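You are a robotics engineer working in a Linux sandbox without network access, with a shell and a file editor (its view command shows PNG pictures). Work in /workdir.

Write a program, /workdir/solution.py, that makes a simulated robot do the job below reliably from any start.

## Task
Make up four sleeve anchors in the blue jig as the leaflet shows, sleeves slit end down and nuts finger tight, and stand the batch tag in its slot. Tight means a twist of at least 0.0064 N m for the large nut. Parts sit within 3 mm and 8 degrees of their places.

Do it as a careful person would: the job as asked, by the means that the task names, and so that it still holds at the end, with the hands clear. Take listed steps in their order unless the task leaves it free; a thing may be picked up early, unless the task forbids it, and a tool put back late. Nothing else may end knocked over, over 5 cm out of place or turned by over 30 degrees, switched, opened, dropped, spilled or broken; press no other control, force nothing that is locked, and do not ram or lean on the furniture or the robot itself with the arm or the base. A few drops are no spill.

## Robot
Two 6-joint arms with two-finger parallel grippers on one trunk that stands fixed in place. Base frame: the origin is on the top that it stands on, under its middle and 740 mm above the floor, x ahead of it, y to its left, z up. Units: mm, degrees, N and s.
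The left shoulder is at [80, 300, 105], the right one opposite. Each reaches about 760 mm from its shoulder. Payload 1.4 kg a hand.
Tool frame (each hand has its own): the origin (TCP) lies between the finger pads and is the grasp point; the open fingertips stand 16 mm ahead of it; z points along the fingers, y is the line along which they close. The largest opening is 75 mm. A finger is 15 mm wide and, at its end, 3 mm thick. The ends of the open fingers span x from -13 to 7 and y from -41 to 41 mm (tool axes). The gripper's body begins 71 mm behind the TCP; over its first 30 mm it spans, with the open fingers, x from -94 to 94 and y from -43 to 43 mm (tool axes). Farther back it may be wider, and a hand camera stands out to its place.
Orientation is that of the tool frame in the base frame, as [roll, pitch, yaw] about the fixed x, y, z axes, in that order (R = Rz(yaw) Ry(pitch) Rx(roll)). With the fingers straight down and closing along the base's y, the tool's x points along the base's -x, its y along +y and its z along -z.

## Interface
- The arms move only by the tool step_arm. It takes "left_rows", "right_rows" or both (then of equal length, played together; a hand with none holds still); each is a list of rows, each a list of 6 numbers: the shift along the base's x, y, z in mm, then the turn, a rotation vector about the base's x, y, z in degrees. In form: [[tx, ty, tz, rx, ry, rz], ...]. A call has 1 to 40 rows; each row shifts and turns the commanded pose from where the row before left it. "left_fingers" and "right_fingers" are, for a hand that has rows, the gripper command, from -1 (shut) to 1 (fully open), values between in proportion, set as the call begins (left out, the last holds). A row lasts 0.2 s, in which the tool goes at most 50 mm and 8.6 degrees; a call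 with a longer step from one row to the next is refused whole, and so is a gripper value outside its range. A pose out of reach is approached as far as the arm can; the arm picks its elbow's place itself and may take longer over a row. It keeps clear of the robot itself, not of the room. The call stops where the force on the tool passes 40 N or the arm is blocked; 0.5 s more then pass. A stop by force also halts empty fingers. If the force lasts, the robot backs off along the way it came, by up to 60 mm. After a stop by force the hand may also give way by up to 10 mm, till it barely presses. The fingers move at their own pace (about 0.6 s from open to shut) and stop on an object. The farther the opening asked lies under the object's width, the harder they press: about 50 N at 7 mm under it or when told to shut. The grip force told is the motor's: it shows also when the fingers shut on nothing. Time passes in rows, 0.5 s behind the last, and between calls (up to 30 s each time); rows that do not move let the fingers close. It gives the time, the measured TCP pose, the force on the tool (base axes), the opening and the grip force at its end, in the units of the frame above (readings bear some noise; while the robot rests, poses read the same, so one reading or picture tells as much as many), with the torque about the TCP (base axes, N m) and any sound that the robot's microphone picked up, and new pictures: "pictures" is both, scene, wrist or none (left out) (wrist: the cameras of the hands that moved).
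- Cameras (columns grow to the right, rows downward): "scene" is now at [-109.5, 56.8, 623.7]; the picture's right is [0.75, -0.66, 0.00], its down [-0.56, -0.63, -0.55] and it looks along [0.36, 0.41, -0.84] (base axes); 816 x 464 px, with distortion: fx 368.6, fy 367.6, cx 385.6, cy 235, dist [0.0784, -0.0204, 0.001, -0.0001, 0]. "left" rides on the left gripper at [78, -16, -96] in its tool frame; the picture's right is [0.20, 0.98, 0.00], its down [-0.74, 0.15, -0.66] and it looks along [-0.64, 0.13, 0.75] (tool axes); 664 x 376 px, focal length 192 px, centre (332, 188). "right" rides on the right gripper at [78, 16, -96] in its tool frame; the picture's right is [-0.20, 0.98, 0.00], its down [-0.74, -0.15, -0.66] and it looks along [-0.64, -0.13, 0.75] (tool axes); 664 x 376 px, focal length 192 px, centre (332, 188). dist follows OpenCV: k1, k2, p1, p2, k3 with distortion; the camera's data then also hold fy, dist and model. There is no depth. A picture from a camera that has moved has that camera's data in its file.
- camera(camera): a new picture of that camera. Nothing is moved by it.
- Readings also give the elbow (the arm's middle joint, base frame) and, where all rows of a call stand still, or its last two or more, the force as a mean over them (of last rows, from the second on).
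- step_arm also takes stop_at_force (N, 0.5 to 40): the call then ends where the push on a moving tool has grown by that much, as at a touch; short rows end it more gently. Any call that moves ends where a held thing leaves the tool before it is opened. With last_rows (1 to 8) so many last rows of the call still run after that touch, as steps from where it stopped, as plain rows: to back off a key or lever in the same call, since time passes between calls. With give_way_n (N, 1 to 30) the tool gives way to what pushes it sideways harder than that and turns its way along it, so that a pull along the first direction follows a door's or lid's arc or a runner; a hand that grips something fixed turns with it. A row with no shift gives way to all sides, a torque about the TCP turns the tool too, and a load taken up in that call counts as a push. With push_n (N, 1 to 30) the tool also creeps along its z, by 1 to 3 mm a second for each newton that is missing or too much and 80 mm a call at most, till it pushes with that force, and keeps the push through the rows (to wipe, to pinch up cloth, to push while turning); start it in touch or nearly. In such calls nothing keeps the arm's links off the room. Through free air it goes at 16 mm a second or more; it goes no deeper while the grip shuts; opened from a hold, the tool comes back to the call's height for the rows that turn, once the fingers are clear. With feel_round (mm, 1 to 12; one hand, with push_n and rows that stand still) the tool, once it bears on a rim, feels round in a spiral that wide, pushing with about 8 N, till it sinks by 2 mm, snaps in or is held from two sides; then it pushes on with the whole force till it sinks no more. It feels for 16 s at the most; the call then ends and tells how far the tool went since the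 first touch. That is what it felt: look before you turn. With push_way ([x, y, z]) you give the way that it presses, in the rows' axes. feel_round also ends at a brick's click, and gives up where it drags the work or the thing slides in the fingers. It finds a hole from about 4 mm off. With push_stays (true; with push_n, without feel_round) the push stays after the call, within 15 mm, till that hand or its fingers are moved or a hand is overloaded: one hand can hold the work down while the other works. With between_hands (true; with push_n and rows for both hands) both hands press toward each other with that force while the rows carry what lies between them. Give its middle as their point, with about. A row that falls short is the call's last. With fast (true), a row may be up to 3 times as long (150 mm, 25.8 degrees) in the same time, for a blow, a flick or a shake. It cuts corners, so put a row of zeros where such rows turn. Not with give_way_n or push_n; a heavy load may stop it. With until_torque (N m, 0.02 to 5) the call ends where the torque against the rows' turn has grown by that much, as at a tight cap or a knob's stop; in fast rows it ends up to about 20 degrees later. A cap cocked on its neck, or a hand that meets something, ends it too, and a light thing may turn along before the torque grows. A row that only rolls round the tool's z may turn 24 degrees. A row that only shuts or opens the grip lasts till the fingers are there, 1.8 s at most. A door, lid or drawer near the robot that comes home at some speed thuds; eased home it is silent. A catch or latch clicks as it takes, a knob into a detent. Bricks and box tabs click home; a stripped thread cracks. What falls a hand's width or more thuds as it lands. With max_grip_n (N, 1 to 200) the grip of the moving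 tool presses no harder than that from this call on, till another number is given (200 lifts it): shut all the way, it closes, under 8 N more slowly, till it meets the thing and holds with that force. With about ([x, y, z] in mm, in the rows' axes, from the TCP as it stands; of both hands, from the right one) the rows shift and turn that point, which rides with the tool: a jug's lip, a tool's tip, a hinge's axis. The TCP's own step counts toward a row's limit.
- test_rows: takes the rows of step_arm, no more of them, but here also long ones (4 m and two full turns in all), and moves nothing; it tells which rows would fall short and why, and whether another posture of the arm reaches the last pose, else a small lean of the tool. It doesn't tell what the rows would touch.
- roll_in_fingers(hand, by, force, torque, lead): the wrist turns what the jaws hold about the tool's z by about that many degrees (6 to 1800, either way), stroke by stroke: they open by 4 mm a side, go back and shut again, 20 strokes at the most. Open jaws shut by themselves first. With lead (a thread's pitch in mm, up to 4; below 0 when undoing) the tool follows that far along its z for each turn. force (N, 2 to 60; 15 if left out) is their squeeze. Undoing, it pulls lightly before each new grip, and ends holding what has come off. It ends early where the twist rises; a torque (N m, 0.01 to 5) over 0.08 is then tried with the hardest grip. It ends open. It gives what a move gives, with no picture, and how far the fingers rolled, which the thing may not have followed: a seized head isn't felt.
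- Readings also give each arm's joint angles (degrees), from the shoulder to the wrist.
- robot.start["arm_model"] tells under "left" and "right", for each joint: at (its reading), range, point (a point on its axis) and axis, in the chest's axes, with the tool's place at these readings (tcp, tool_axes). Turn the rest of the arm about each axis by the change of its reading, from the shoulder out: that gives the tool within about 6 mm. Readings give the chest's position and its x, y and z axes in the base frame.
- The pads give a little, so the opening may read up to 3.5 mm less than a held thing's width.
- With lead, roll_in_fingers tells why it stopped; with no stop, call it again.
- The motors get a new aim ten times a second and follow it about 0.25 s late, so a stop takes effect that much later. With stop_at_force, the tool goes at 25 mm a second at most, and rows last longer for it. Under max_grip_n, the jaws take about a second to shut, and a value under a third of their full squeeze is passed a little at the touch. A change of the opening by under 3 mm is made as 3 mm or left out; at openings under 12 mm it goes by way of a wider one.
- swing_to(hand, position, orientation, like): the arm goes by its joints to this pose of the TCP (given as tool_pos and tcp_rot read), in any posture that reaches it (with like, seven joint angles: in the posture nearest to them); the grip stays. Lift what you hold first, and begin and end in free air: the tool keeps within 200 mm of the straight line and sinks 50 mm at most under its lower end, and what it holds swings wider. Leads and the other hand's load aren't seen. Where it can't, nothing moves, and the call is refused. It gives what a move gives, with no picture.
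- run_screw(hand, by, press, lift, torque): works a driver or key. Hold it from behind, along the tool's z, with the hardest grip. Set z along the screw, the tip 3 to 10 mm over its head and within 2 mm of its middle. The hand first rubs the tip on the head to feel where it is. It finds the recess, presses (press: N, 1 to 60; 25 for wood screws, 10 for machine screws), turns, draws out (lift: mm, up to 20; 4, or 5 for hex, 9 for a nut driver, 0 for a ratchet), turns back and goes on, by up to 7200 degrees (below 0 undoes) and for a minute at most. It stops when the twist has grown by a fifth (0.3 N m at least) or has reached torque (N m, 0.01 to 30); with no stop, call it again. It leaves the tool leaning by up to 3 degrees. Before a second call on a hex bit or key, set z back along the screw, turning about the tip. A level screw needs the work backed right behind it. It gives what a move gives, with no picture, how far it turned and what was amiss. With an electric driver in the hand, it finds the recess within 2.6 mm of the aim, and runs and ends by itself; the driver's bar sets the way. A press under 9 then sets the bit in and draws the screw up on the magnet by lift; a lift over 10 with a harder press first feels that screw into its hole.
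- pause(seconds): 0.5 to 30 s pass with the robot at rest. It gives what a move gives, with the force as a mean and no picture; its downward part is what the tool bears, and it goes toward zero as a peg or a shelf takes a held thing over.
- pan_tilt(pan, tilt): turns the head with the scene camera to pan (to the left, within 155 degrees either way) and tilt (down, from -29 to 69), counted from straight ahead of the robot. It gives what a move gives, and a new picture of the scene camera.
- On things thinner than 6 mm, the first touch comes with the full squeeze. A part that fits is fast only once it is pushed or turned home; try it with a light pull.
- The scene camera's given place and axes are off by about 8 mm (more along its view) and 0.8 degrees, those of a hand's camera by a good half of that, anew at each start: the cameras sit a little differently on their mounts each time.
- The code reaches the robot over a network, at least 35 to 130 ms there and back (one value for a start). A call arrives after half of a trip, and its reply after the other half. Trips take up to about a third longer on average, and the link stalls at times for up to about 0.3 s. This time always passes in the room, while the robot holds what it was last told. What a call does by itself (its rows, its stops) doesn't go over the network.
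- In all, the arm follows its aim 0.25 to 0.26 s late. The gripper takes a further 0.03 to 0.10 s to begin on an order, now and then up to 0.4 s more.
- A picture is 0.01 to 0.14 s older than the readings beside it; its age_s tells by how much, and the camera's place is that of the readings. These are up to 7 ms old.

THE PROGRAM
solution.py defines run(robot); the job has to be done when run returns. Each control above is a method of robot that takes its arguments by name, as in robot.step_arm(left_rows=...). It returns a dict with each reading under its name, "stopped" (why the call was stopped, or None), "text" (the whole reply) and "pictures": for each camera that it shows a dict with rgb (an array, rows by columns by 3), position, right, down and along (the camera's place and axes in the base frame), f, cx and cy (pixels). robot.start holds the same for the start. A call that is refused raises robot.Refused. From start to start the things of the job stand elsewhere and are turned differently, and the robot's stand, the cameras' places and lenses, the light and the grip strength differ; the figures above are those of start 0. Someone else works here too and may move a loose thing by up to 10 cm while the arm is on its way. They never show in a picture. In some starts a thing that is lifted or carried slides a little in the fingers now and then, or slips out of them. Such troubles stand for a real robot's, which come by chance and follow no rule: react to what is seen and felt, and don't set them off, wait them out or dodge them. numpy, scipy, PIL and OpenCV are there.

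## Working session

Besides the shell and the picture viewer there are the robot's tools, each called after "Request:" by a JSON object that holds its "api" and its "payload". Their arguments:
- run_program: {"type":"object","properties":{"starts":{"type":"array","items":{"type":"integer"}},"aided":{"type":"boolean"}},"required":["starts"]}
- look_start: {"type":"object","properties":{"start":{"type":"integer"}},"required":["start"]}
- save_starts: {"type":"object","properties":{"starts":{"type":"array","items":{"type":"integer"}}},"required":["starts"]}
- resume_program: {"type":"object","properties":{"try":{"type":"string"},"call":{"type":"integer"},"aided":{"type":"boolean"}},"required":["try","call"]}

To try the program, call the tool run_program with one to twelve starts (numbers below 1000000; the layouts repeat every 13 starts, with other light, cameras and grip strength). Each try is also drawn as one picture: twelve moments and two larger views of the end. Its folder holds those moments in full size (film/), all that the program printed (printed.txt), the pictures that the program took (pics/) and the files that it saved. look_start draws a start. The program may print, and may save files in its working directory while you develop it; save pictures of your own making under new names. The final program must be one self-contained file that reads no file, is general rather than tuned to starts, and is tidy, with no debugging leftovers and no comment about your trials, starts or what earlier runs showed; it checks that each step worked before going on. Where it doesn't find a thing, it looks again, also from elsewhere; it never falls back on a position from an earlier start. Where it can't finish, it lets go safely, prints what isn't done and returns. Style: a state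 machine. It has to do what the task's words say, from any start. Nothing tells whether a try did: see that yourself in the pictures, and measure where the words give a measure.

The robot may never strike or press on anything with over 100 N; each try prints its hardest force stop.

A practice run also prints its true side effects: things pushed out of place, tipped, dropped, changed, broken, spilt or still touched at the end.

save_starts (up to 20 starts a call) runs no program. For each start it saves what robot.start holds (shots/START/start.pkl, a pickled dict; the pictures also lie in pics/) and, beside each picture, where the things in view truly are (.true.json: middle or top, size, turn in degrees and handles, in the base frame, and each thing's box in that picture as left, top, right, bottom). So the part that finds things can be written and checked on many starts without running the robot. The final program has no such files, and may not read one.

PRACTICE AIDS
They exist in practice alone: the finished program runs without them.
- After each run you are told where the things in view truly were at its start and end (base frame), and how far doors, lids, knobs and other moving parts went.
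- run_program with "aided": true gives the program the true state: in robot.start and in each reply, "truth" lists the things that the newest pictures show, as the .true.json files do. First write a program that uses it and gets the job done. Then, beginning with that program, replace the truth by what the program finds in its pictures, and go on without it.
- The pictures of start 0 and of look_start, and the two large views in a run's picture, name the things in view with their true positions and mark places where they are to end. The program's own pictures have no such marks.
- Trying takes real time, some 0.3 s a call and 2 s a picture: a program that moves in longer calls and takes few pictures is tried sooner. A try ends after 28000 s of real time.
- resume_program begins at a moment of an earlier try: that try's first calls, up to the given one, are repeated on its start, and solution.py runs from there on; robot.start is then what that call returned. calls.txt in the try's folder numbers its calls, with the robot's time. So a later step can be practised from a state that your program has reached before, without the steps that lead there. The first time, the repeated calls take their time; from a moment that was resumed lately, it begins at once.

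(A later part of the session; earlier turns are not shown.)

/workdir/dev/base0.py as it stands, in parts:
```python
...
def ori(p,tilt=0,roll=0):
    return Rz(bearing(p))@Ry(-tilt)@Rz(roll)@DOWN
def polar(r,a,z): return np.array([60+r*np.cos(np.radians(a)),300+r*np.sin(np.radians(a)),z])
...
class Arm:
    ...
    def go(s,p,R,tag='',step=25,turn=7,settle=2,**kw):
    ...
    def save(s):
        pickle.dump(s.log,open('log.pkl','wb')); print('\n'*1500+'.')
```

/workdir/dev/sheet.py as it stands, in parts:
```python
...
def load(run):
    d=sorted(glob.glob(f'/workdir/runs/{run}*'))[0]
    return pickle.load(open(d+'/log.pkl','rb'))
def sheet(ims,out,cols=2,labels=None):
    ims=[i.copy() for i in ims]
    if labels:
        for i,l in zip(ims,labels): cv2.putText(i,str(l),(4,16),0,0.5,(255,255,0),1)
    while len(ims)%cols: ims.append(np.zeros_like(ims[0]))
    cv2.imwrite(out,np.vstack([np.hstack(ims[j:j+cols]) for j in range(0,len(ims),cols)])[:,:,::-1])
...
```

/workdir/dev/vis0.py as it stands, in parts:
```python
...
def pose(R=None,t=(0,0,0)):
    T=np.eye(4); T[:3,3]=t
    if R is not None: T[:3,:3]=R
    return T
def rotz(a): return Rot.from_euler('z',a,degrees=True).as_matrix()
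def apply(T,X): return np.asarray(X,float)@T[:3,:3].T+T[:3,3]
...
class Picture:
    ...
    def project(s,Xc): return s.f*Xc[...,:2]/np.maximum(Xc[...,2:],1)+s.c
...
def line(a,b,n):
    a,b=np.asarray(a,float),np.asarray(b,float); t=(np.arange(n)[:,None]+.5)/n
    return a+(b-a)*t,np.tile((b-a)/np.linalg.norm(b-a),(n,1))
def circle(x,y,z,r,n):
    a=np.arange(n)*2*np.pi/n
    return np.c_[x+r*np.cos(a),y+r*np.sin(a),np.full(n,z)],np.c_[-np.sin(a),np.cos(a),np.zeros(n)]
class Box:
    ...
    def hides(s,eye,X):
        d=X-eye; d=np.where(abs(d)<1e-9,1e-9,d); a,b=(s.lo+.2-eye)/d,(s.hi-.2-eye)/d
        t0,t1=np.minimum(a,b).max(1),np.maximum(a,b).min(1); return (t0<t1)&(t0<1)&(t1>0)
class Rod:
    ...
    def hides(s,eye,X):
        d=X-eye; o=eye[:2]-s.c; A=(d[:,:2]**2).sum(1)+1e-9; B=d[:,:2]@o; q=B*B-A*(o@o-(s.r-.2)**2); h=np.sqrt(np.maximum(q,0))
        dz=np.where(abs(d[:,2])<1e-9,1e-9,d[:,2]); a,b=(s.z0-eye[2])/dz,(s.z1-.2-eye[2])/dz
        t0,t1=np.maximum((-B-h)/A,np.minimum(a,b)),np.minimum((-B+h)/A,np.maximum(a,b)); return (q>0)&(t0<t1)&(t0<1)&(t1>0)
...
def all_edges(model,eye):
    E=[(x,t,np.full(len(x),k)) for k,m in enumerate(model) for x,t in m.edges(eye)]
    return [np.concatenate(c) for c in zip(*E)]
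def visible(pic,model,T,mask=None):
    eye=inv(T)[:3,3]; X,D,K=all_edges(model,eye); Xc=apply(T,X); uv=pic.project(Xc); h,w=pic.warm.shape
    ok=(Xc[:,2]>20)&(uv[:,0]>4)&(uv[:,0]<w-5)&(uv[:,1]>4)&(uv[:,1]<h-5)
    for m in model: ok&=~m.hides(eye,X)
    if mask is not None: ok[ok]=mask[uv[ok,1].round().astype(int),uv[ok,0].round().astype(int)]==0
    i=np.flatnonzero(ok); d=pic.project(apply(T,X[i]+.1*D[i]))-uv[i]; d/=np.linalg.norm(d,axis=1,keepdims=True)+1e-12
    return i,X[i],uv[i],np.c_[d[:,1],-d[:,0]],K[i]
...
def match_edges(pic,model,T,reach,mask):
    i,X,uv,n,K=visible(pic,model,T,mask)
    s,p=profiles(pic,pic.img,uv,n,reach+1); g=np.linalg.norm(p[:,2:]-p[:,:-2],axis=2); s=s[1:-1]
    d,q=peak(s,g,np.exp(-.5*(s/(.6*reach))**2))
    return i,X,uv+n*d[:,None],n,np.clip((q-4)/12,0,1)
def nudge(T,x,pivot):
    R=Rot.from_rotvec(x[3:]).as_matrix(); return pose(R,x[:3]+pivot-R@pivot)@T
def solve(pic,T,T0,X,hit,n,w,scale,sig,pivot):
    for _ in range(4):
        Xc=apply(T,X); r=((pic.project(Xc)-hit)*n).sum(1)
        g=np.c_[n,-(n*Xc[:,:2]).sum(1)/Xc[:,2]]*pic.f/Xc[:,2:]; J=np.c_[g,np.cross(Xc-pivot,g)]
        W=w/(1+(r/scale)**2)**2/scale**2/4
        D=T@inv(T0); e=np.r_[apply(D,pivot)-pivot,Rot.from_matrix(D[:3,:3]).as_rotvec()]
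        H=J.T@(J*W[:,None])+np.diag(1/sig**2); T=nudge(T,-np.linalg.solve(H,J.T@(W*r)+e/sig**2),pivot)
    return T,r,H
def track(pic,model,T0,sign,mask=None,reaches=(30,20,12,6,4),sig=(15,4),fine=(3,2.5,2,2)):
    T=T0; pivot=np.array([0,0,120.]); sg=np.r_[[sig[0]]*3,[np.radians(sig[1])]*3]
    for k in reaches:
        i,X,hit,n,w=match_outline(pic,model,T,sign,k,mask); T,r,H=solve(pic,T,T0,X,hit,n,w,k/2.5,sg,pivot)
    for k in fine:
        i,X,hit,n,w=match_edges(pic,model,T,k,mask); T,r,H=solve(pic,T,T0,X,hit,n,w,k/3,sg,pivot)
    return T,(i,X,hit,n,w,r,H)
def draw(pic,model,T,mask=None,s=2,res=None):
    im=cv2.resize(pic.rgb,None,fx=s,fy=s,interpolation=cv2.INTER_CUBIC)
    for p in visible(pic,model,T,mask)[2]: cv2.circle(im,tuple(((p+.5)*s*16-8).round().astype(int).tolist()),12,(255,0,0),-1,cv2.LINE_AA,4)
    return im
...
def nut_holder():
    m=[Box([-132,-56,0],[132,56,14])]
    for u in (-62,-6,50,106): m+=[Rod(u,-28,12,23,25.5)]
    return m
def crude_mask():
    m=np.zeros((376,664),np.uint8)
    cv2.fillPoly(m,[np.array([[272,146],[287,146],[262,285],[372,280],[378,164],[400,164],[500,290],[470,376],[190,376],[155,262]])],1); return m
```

View /workdir/tmp/a.png

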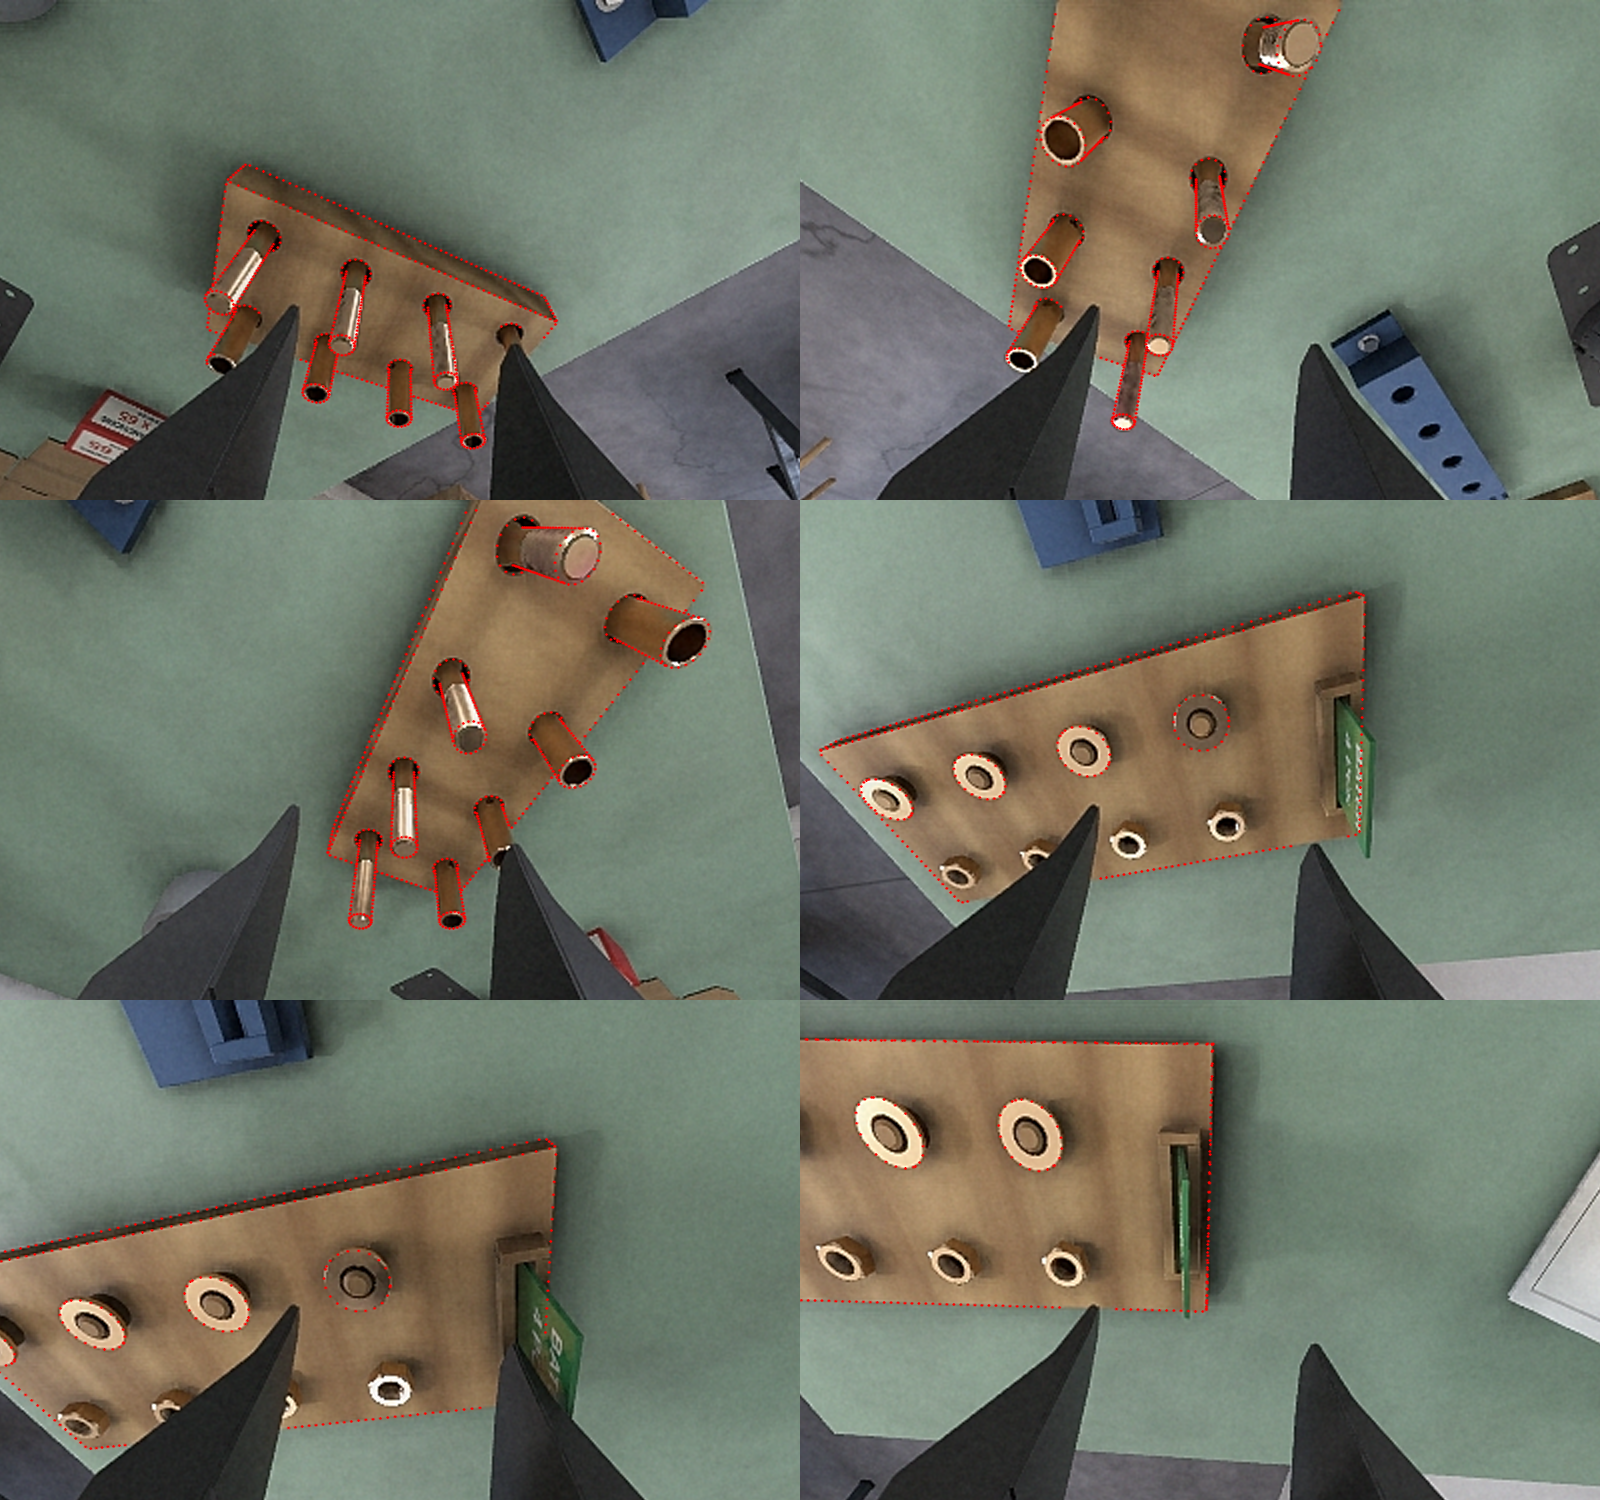

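```bash
cd /workdir; cat > dev/t2.py <<'EOF'
import sys; sys.path[:0]=['dev','.']
from sheet import *; from vis0 import *
np.set_printoptions(precision=1,suppress=True,linewidth=200)
L=load('005'); mask=crude_mask()
N=np.array([[356,565],[300,562],[244,560],[188,557]]).mean(0)
TN=pose(rotz(2.9),[*N,0])@pose(None,[-22,28,0])
cams={}
for k in (2,8):
    pic=Picture(L[k]['pictures']['left']); T,res=track(pic,nut_holder(),inv(pic.T)@TN,1,mask); cams[k]=TO=TN@inv(T); print(np.median(abs(res[5])))
def ray(k,uv): d=cams[k][:3,:3]@np.r_[(np.array(uv)-pic.c)/pic.f,1]; return cams[k][:3,3],d/np.linalg.norm(d)
def tri(a,b):
    A=0;B=0
    for o,d in (ray(2,a),ray(8,b)): P=np.eye(3)-np.outer(d,d); A=A+P; B=B+P@o
    return np.linalg.solve(A,B)
for a,b in [((276,64),(28,103)),((331,79),(119,121)),((381,93),(202,138)),((428,106),(276,155)),((441,132),(308,183))]: print(tri(a,b))
def at(k,uv,z): o,d=ray(k,uv); return o+d*(z-o[2])/d[2]
for n,uv,z in [('farR',(308.5,183),32),('nearR',(317.5,137),32),('plate farR',(377.5,179),6),('plate nearR',(397,140),6),('slot',(326,139),22),('slot',(395,153),22),('slot',(389,167),22),('slot',(323,155),22),('in',(329,145),22),('in',(386,163),22),('screw',(350,167),10)]: print(n,at(8,uv,z))
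for n,uv,z in [('farL',(250,84),32),('nearL',(246,28),32),('plate',(234,68),6),('plate',(229,18),6),('screw',(240,48),10)]: print(n,at(2,uv,z))
EOF
python3 dev/t2.py
```

```text
0.14105852717530284
0.14596238761417535
[215.2 225.8  32.9]
[214.6 282.1  33.3]
[215.  337.7  32.3]
[215.4 393.6  33.2]
[237.7 423.6  35.4]
farR [240.3 423.9  32. ]
nearR [192.7 423.5  32. ]
plate farR [239.6 495.    6. ]
plate nearR [192.3 493.9   6. ]
slot [198.3 430.7  22. ]
slot [196.7 490.4  22. ]
slot [211.6 491.8  22. ]
slot [213.9 431.4  22. ]
in [203.1 434.3  22. ]
in [208.2 487.4  22. ]
screw [228.9 461.   10. ]
farL [240.  198.6  32. ]
nearL [192.6 197.5  32. ]
plate [236.1 172.2   6. ]
plate [192.1 172.    6. ]
screw [214.1 182.2  10. ]
```

```bash
cd /workdir; cat > dev/ba.py <<'EOF'
import sys; sys.path[:0]=['dev','.']
from sheet import *; from vis0 import *
from scipy.optimize import least_squares
def bundle(make,D,free,pics,Ts,masks,rounds=(3,2.5,2,1.5)):
    D=dict(D)
    for reach in rounds:
        model=make(D); M=[match_edges(p,model,T,reach,m) for p,T,m in zip(pics,Ts,masks)]
        for it in range(3):
            n=len(free); H=np.eye(n+6*len(pics))*1e-3; g=np.zeros(len(H)); rs=[]
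            models=[make(D)]+[make({**D,k:D[k]+1e-3}) for k in free]
            for j,(p,T,(i,X,hit,nn,w)) in enumerate(zip(pics,Ts,M)):
                eye=inv(T)[:3,3]; R=[((p.project(apply(T,all_edges(m,eye)[0][i]))-hit)*nn).sum(1) for m in models]
                r=R[0]; Xc=apply(T,all_edges(models[0],eye)[0][i]); gg=np.c_[nn,-(nn*Xc[:,:2]).sum(1)/Xc[:,2]]*p.f/Xc[:,2:]
                J=np.c_[(np.array(R[1:])-r).T/1e-3,gg,np.cross(Xc,gg)]; W=w/(1+(r/(reach/3))**2)**2
                ix=np.r_[np.arange(n),n+6*j+np.arange(6)]; H[np.ix_(ix,ix)]+=J.T@(J*W[:,None]); g[ix]+=J.T@(W*r); rs.append(np.median(abs(r)))
            x=-np.linalg.solve(H,g)
            for k,v in zip(free,x): D[k]+=v
            Ts=[nudge(T,x[n+6*j:n+6*j+6],np.zeros(3)) for j,T in enumerate(Ts)]
    print({k:round(float(D[k]),2) for k in free}); print(np.round(rs,2))
    return D,Ts
def jig(D):
    g=type('o',(),D)
    m=[Box([-g.hw,-g.b0,g.ph],[g.hw,g.b1,g.h],[12,56,6],base=False),Box([-g.pw,-g.p0,0],[g.pw,g.p1,g.ph],[12,80,2]),Box([g.sx0,g.sy0,g.ph],[g.sx1,g.sy1,g.sh],[4,16,4])]
    P=[[g.ix0,g.iy0,g.sh],[g.ix1,g.iy0,g.sh],[g.ix1,g.iy1,g.sh],[g.ix0,g.iy1,g.sh]]
    m+=[Rim(line(P[k],P[(k+1)%4],[2,14][k%2])) for k in range(4)]
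    for u in (-84,-28,28,84): m+=[Rim(circle(0,u,g.h-g.ch,g.hr,24))]
    return m
if __name__=='__main__':
    L=load('005'); mask=crude_mask()
    D=dict(hw=23,b0=112,b1=112,h=33,ph=6,pw=23,p0=138,p1=185,sx0=-17,sx1=-2,sy0=121,sy1=181,sh=22,ix0=-12,ix1=-7,iy0=125,iy1=178,ch=1.5,hr=8.7)
    TJ=pose(None,[215,310,0]); pics=[Picture(L[k]['pictures']['left']) for k in [2,3,4,5,6,7,8,9,10,12,13,20,22]]
    Ts=[track(p,jig(D),inv(p.T)@TJ,-1,mask)[0] for p in pics]
    for _ in range(2): D,Ts=bundle(jig,D,list(D),pics,Ts,[mask]*len(pics))
    def z(j,x,y,w=200,h=125,s=4): return draw(pics[j],jig(D),Ts[j],mask,s)[y*s:(y+h)*s,x*s:(x+w)*s]
    sheet([z(6,220,90),z(7,220,60),z(3,150,0),z(3,400,60),z(4,270,80),z(9,460,0)],'tmp/a.png')
EOF
python3 dev/ba.py
```

```text
{'hw': 22.98, 'b0': 110.4, 'b1': 112.46, 'h': 34.39, 'ph': 8.53, 'pw': 23.06, 'p0': 134.06, 'p1': 181.72, 'sx0': -17.99, 'sx1': -2.37, 'sy0': 119.14, 'sy1': 178.11, 'sh': 23.35, 'ix0': -12.79, 'ix1': -6.93, 'iy0': 122.41, 'iy1': 174.45, 'ch': 1.5, 'hr': 8.7}
[0.15 0.16 0.16 0.12 0.11 0.06 0.11 0.19 0.16 0.09 0.12 0.08 0.06]
{'hw': 23.01, 'b0': 110.47, 'b1': 112.41, 'h': 34.26, 'ph': 8.45, 'pw': 23.1, 'p0': 134.12, 'p1': 181.56, 'sx0': -17.95, 'sx1': -2.31, 'sy0': 118.89, 'sy1': 178.07, 'sh': 23.14, 'ix0': -12.8, 'ix1': -6.88, 'iy0': 122.39, 'iy1': 174.43, 'ch': 1.5, 'hr': 8.7}
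[0.17 0.16 0.14 0.12 0.11 0.07 0.13 0.2  0.15 0.08 0.12 0.09 0.07]
```

View /workdir/tmp/a.png

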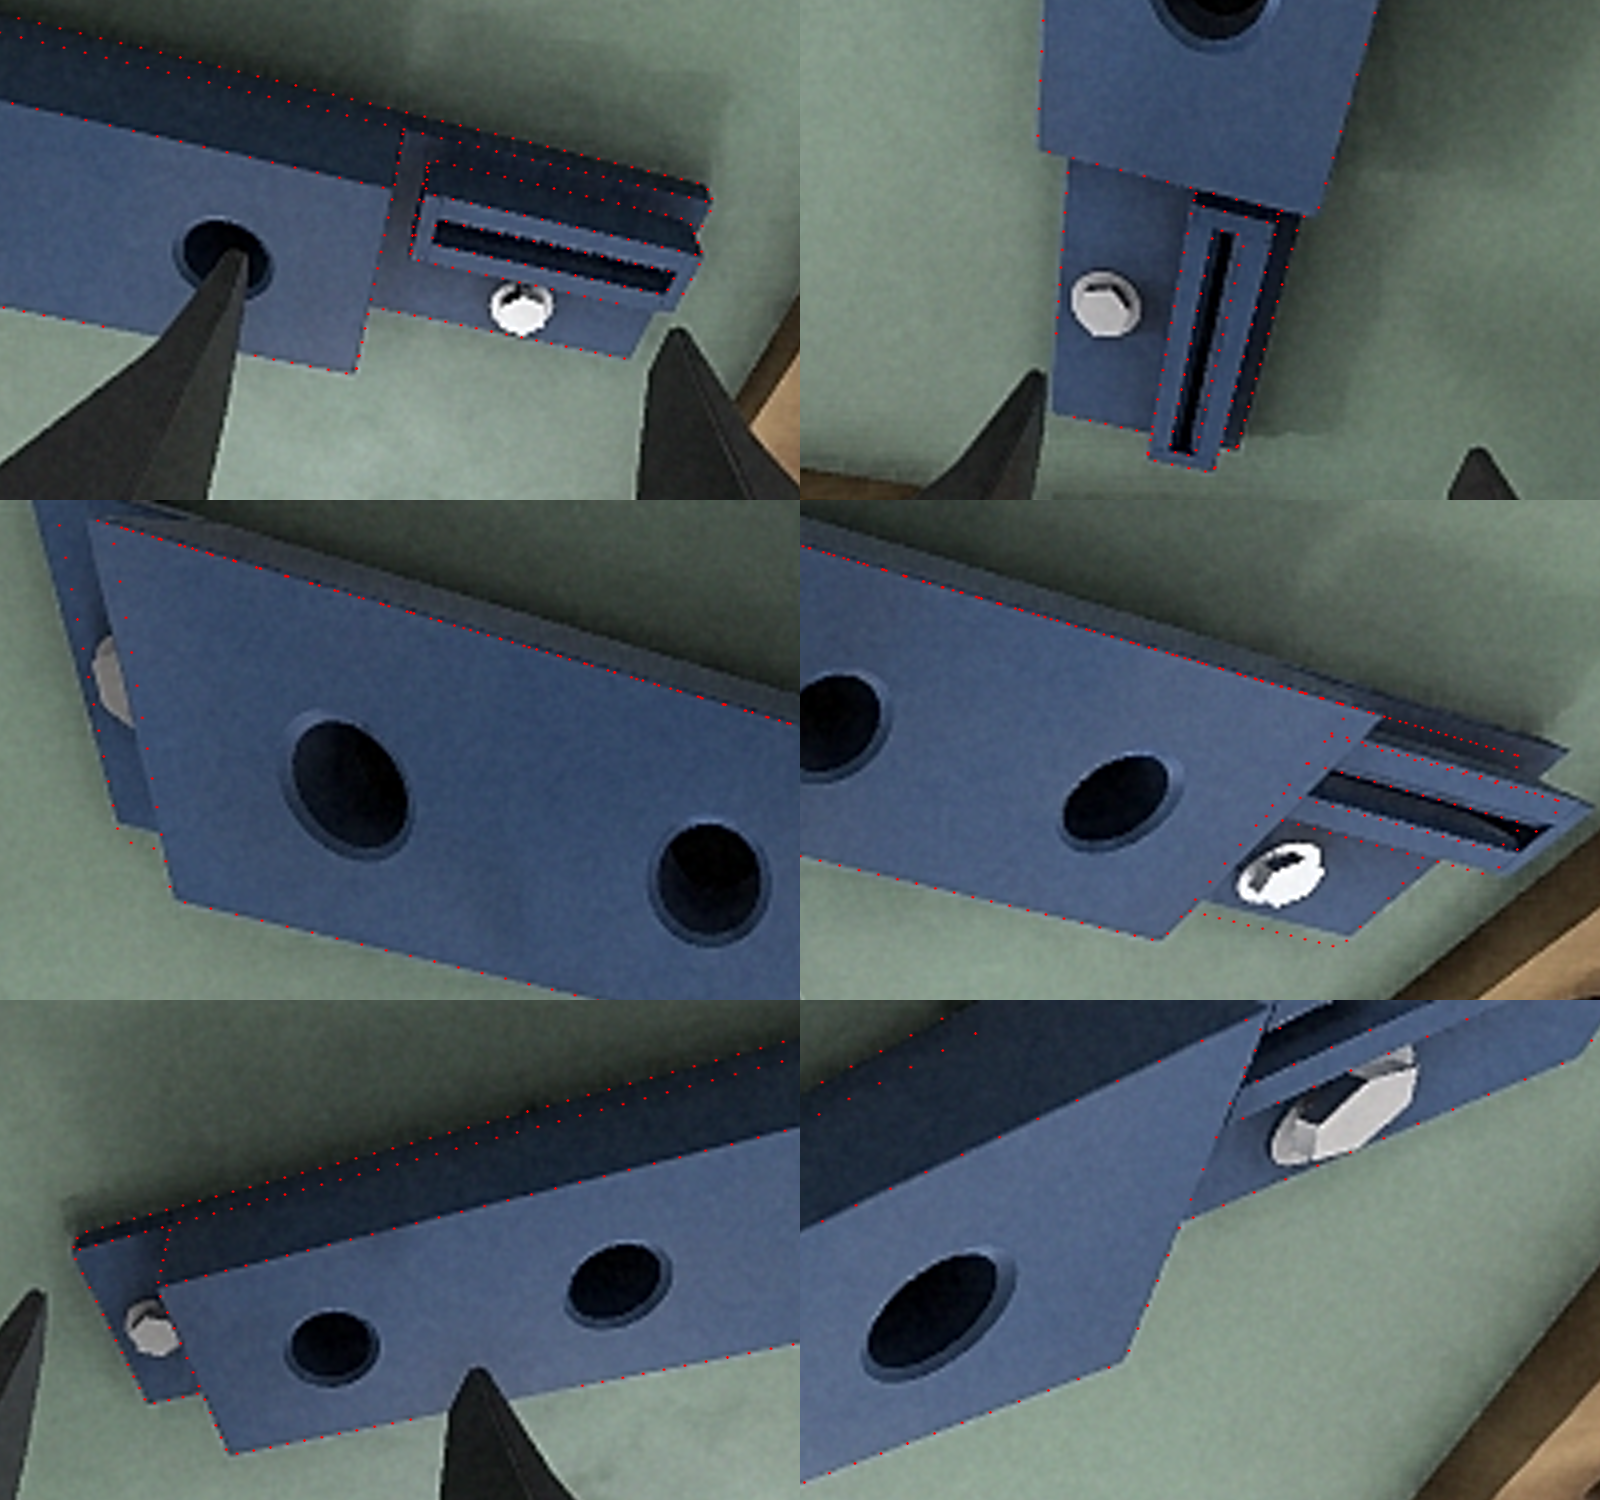

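```bash
cd /workdir; python3 - <<'EOF'
s=open('dev/vis0.py').read()
s=s.replace("    for m in model: ok&=~m.hides(eye,X)\n","    Y=X+np.array([[0,0,2.5*isinstance(m,Rim)] for m in model])[K]\n    for m in model: ok&=~m.hides(eye,Y)\n")
open('dev/vis0.py','w').write(s)
s=open('dev/ba.py').read()
s=s.replace("D=dict(hw=23,b0=112,b1=112,h=33,ph=6,pw=23,p0=138,p1=185,sx0=-17,sx1=-2,sy0=121,sy1=181,sh=22,ix0=-12,ix1=-7,iy0=125,iy1=178,","D=dict(hw=23,b0=112,b1=112,h=34,ph=8,pw=23,p0=136,p1=182,sx0=-18,sx1=-2,sy0=119,sy1=178,sh=23,ix0=-13,ix1=-7,iy0=122,iy1=174,")
open('dev/ba.py','w').write(s)
EOF
python3 dev/ba.py
```

```text
{'hw': 23.48, 'b0': 113.82, 'b1': 113.93, 'h': 35.27, 'ph': 8.78, 'pw': 23.52, 'p0': 138.13, 'p1': 184.51, 'sx0': -18.49, 'sx1': -2.55, 'sy0': 120.28, 'sy1': 180.9, 'sh': 24.1, 'ix0': -13.08, 'ix1': -7.14, 'iy0': 123.94, 'iy1': 177.13, 'ch': 1.32, 'hr': 8.26}
[0.19 0.14 0.16 0.2  0.11 0.07 0.14 0.34 0.18 0.09 0.13 0.11 0.07]
{'hw': 23.48, 'b0': 113.83, 'b1': 113.93, 'h': 35.25, 'ph': 8.77, 'pw': 23.53, 'p0': 138.13, 'p1': 184.5, 'sx0': -18.51, 'sx1': -2.56, 'sy0': 120.21, 'sy1': 180.9, 'sh': 24.1, 'ix0': -13.09, 'ix1': -7.16, 'iy0': 123.93, 'iy1': 177.12, 'ch': 1.32, 'hr': 8.26}
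[0.19 0.14 0.16 0.18 0.11 0.07 0.13 0.33 0.19 0.08 0.13 0.11 0.07]
```

View /workdir/tmp/a.png

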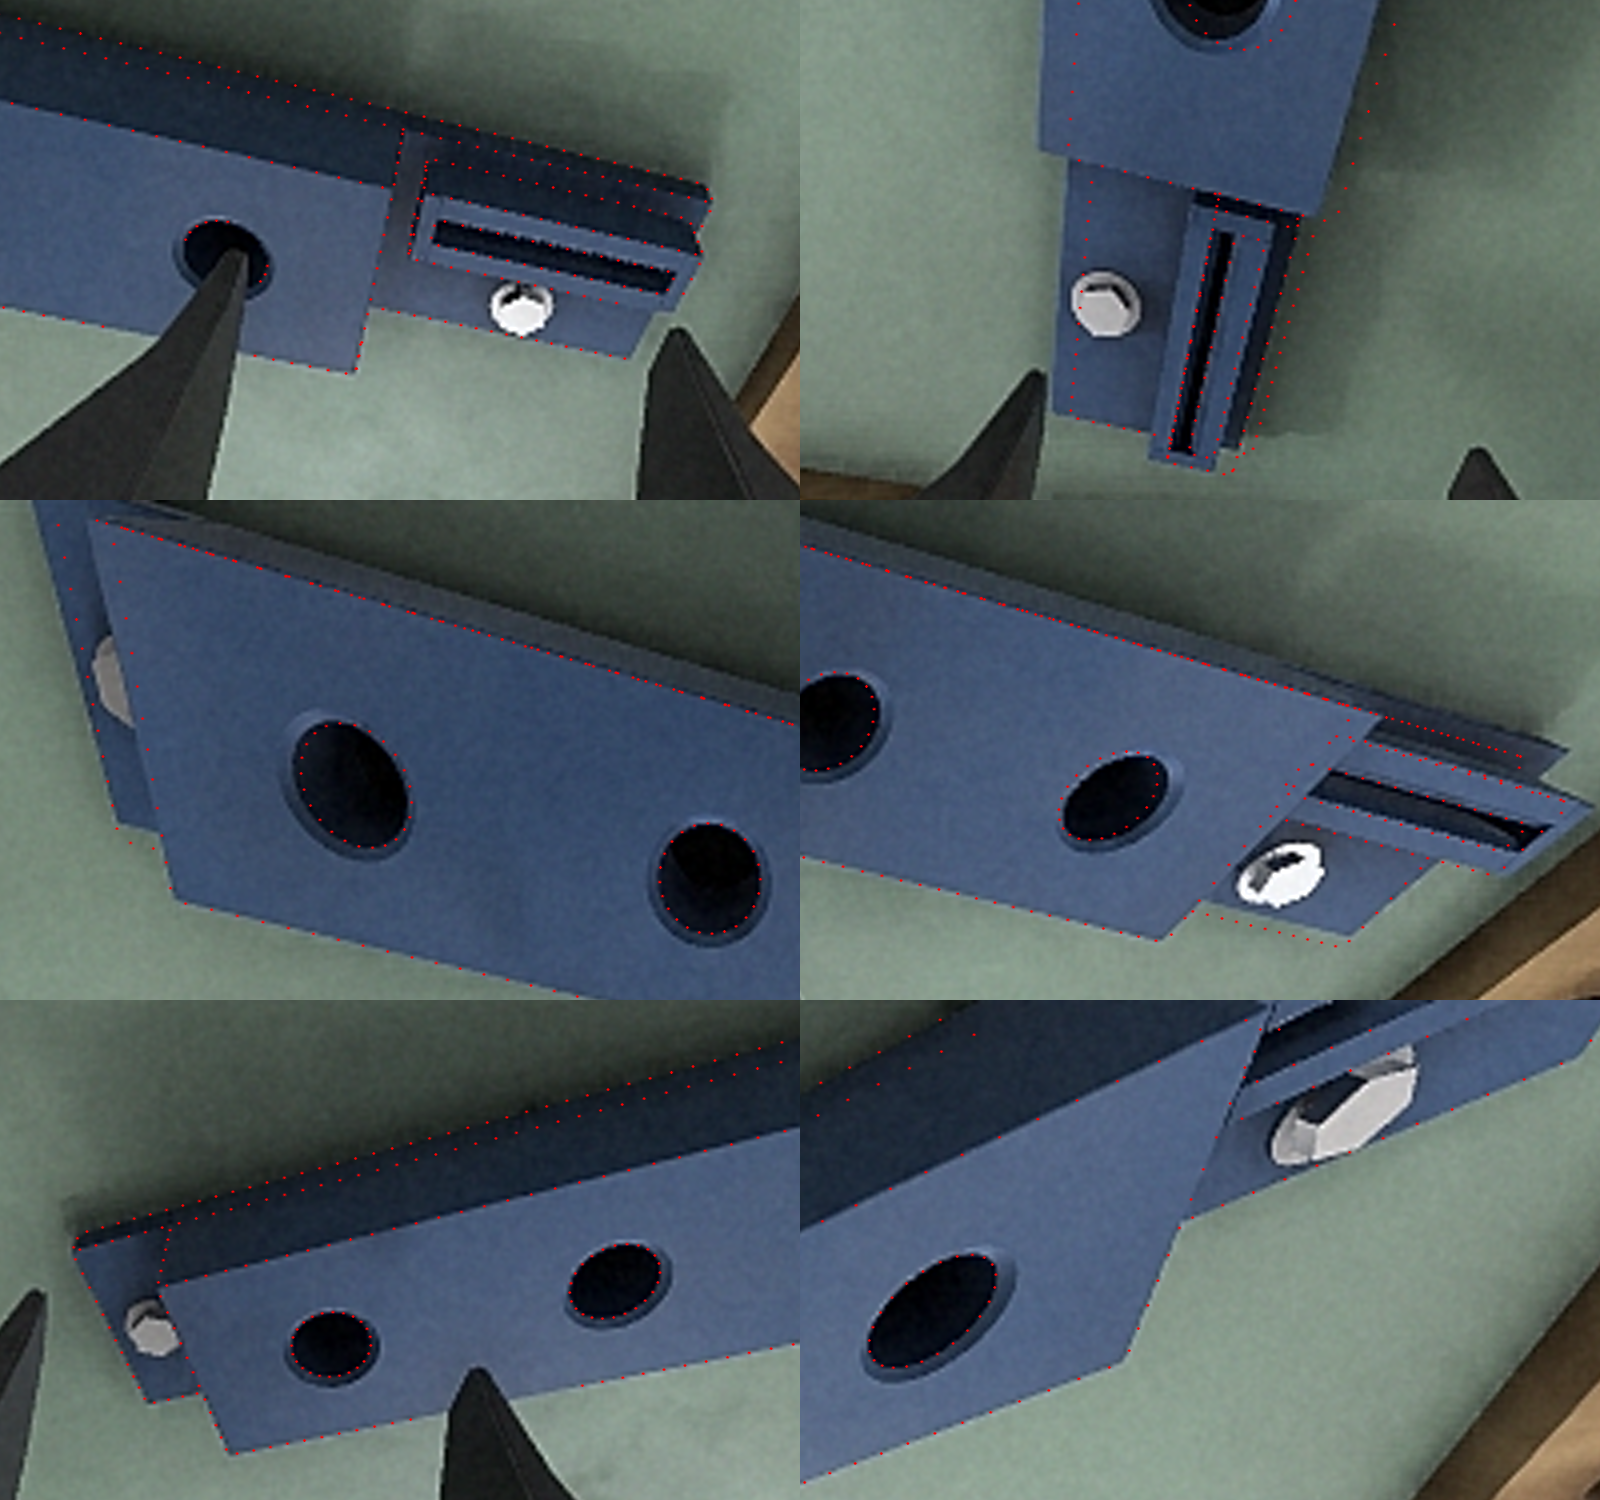

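```bash
cd /workdir; cat > dev/e3.py <<'EOF'
def run(robot):
    A=Arm(robot); T0=time.time()
    try:
        W=dict(pictures='wrist')
        def G(r,a,z,tilt=0,roll=0,tag='',**kw):
            p=polar(r,a,z); return A.go(p,ori(p,tilt,roll),tag,**kw)
        G(260,0,165)
        for f in (1,.6,.2,-.2,-.6,-1):
            G(180,0,160,-3,0,'finger',left_fingers=f,settle=5,**W)
        G(180,0,160,left_fingers=1)
        for r,a,z,tilt,roll in [(170,0,160,0,-50),(170,0,160,0,50),(160,20,140,0,0),(160,-20,140,0,0),(160,0,100,0,0),(160,0,100,0,30),(160,0,100,0,-30),(200,0,130,0,0),(150,0,130,0,0),(190,0,190,15,0),(170,0,150,-8,0)]:
            G(r,a,z,tilt,roll,'jig',**W)
        G(220,0,170)
        for r,a,z,tilt,roll in [(260,-50,200,20,0),(300,-50,160,0,0),(260,-65,160,0,0),(300,-40,160,0,30),(320,-50,155,0,-40),(370,-50,190,20,0)]:
            G(r,a,z,tilt,roll,'bh',**W)
        G(220,-40,170); G(220,40,170)
        for r,a,z,tilt,roll in [(280,65,160,0,0),(300,65,110,0,0),(300,75,110,0,40),(300,60,110,0,-40),(360,60,110,0,0),(300,70,140,20,0)]:
            G(r,a,z,tilt,roll,'nh',**W)
    finally:
        A.save(); print(time.time()-T0)
EOF
cat dev/base0.py dev/e3.py > solution.py
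```

```text
(no output)
```

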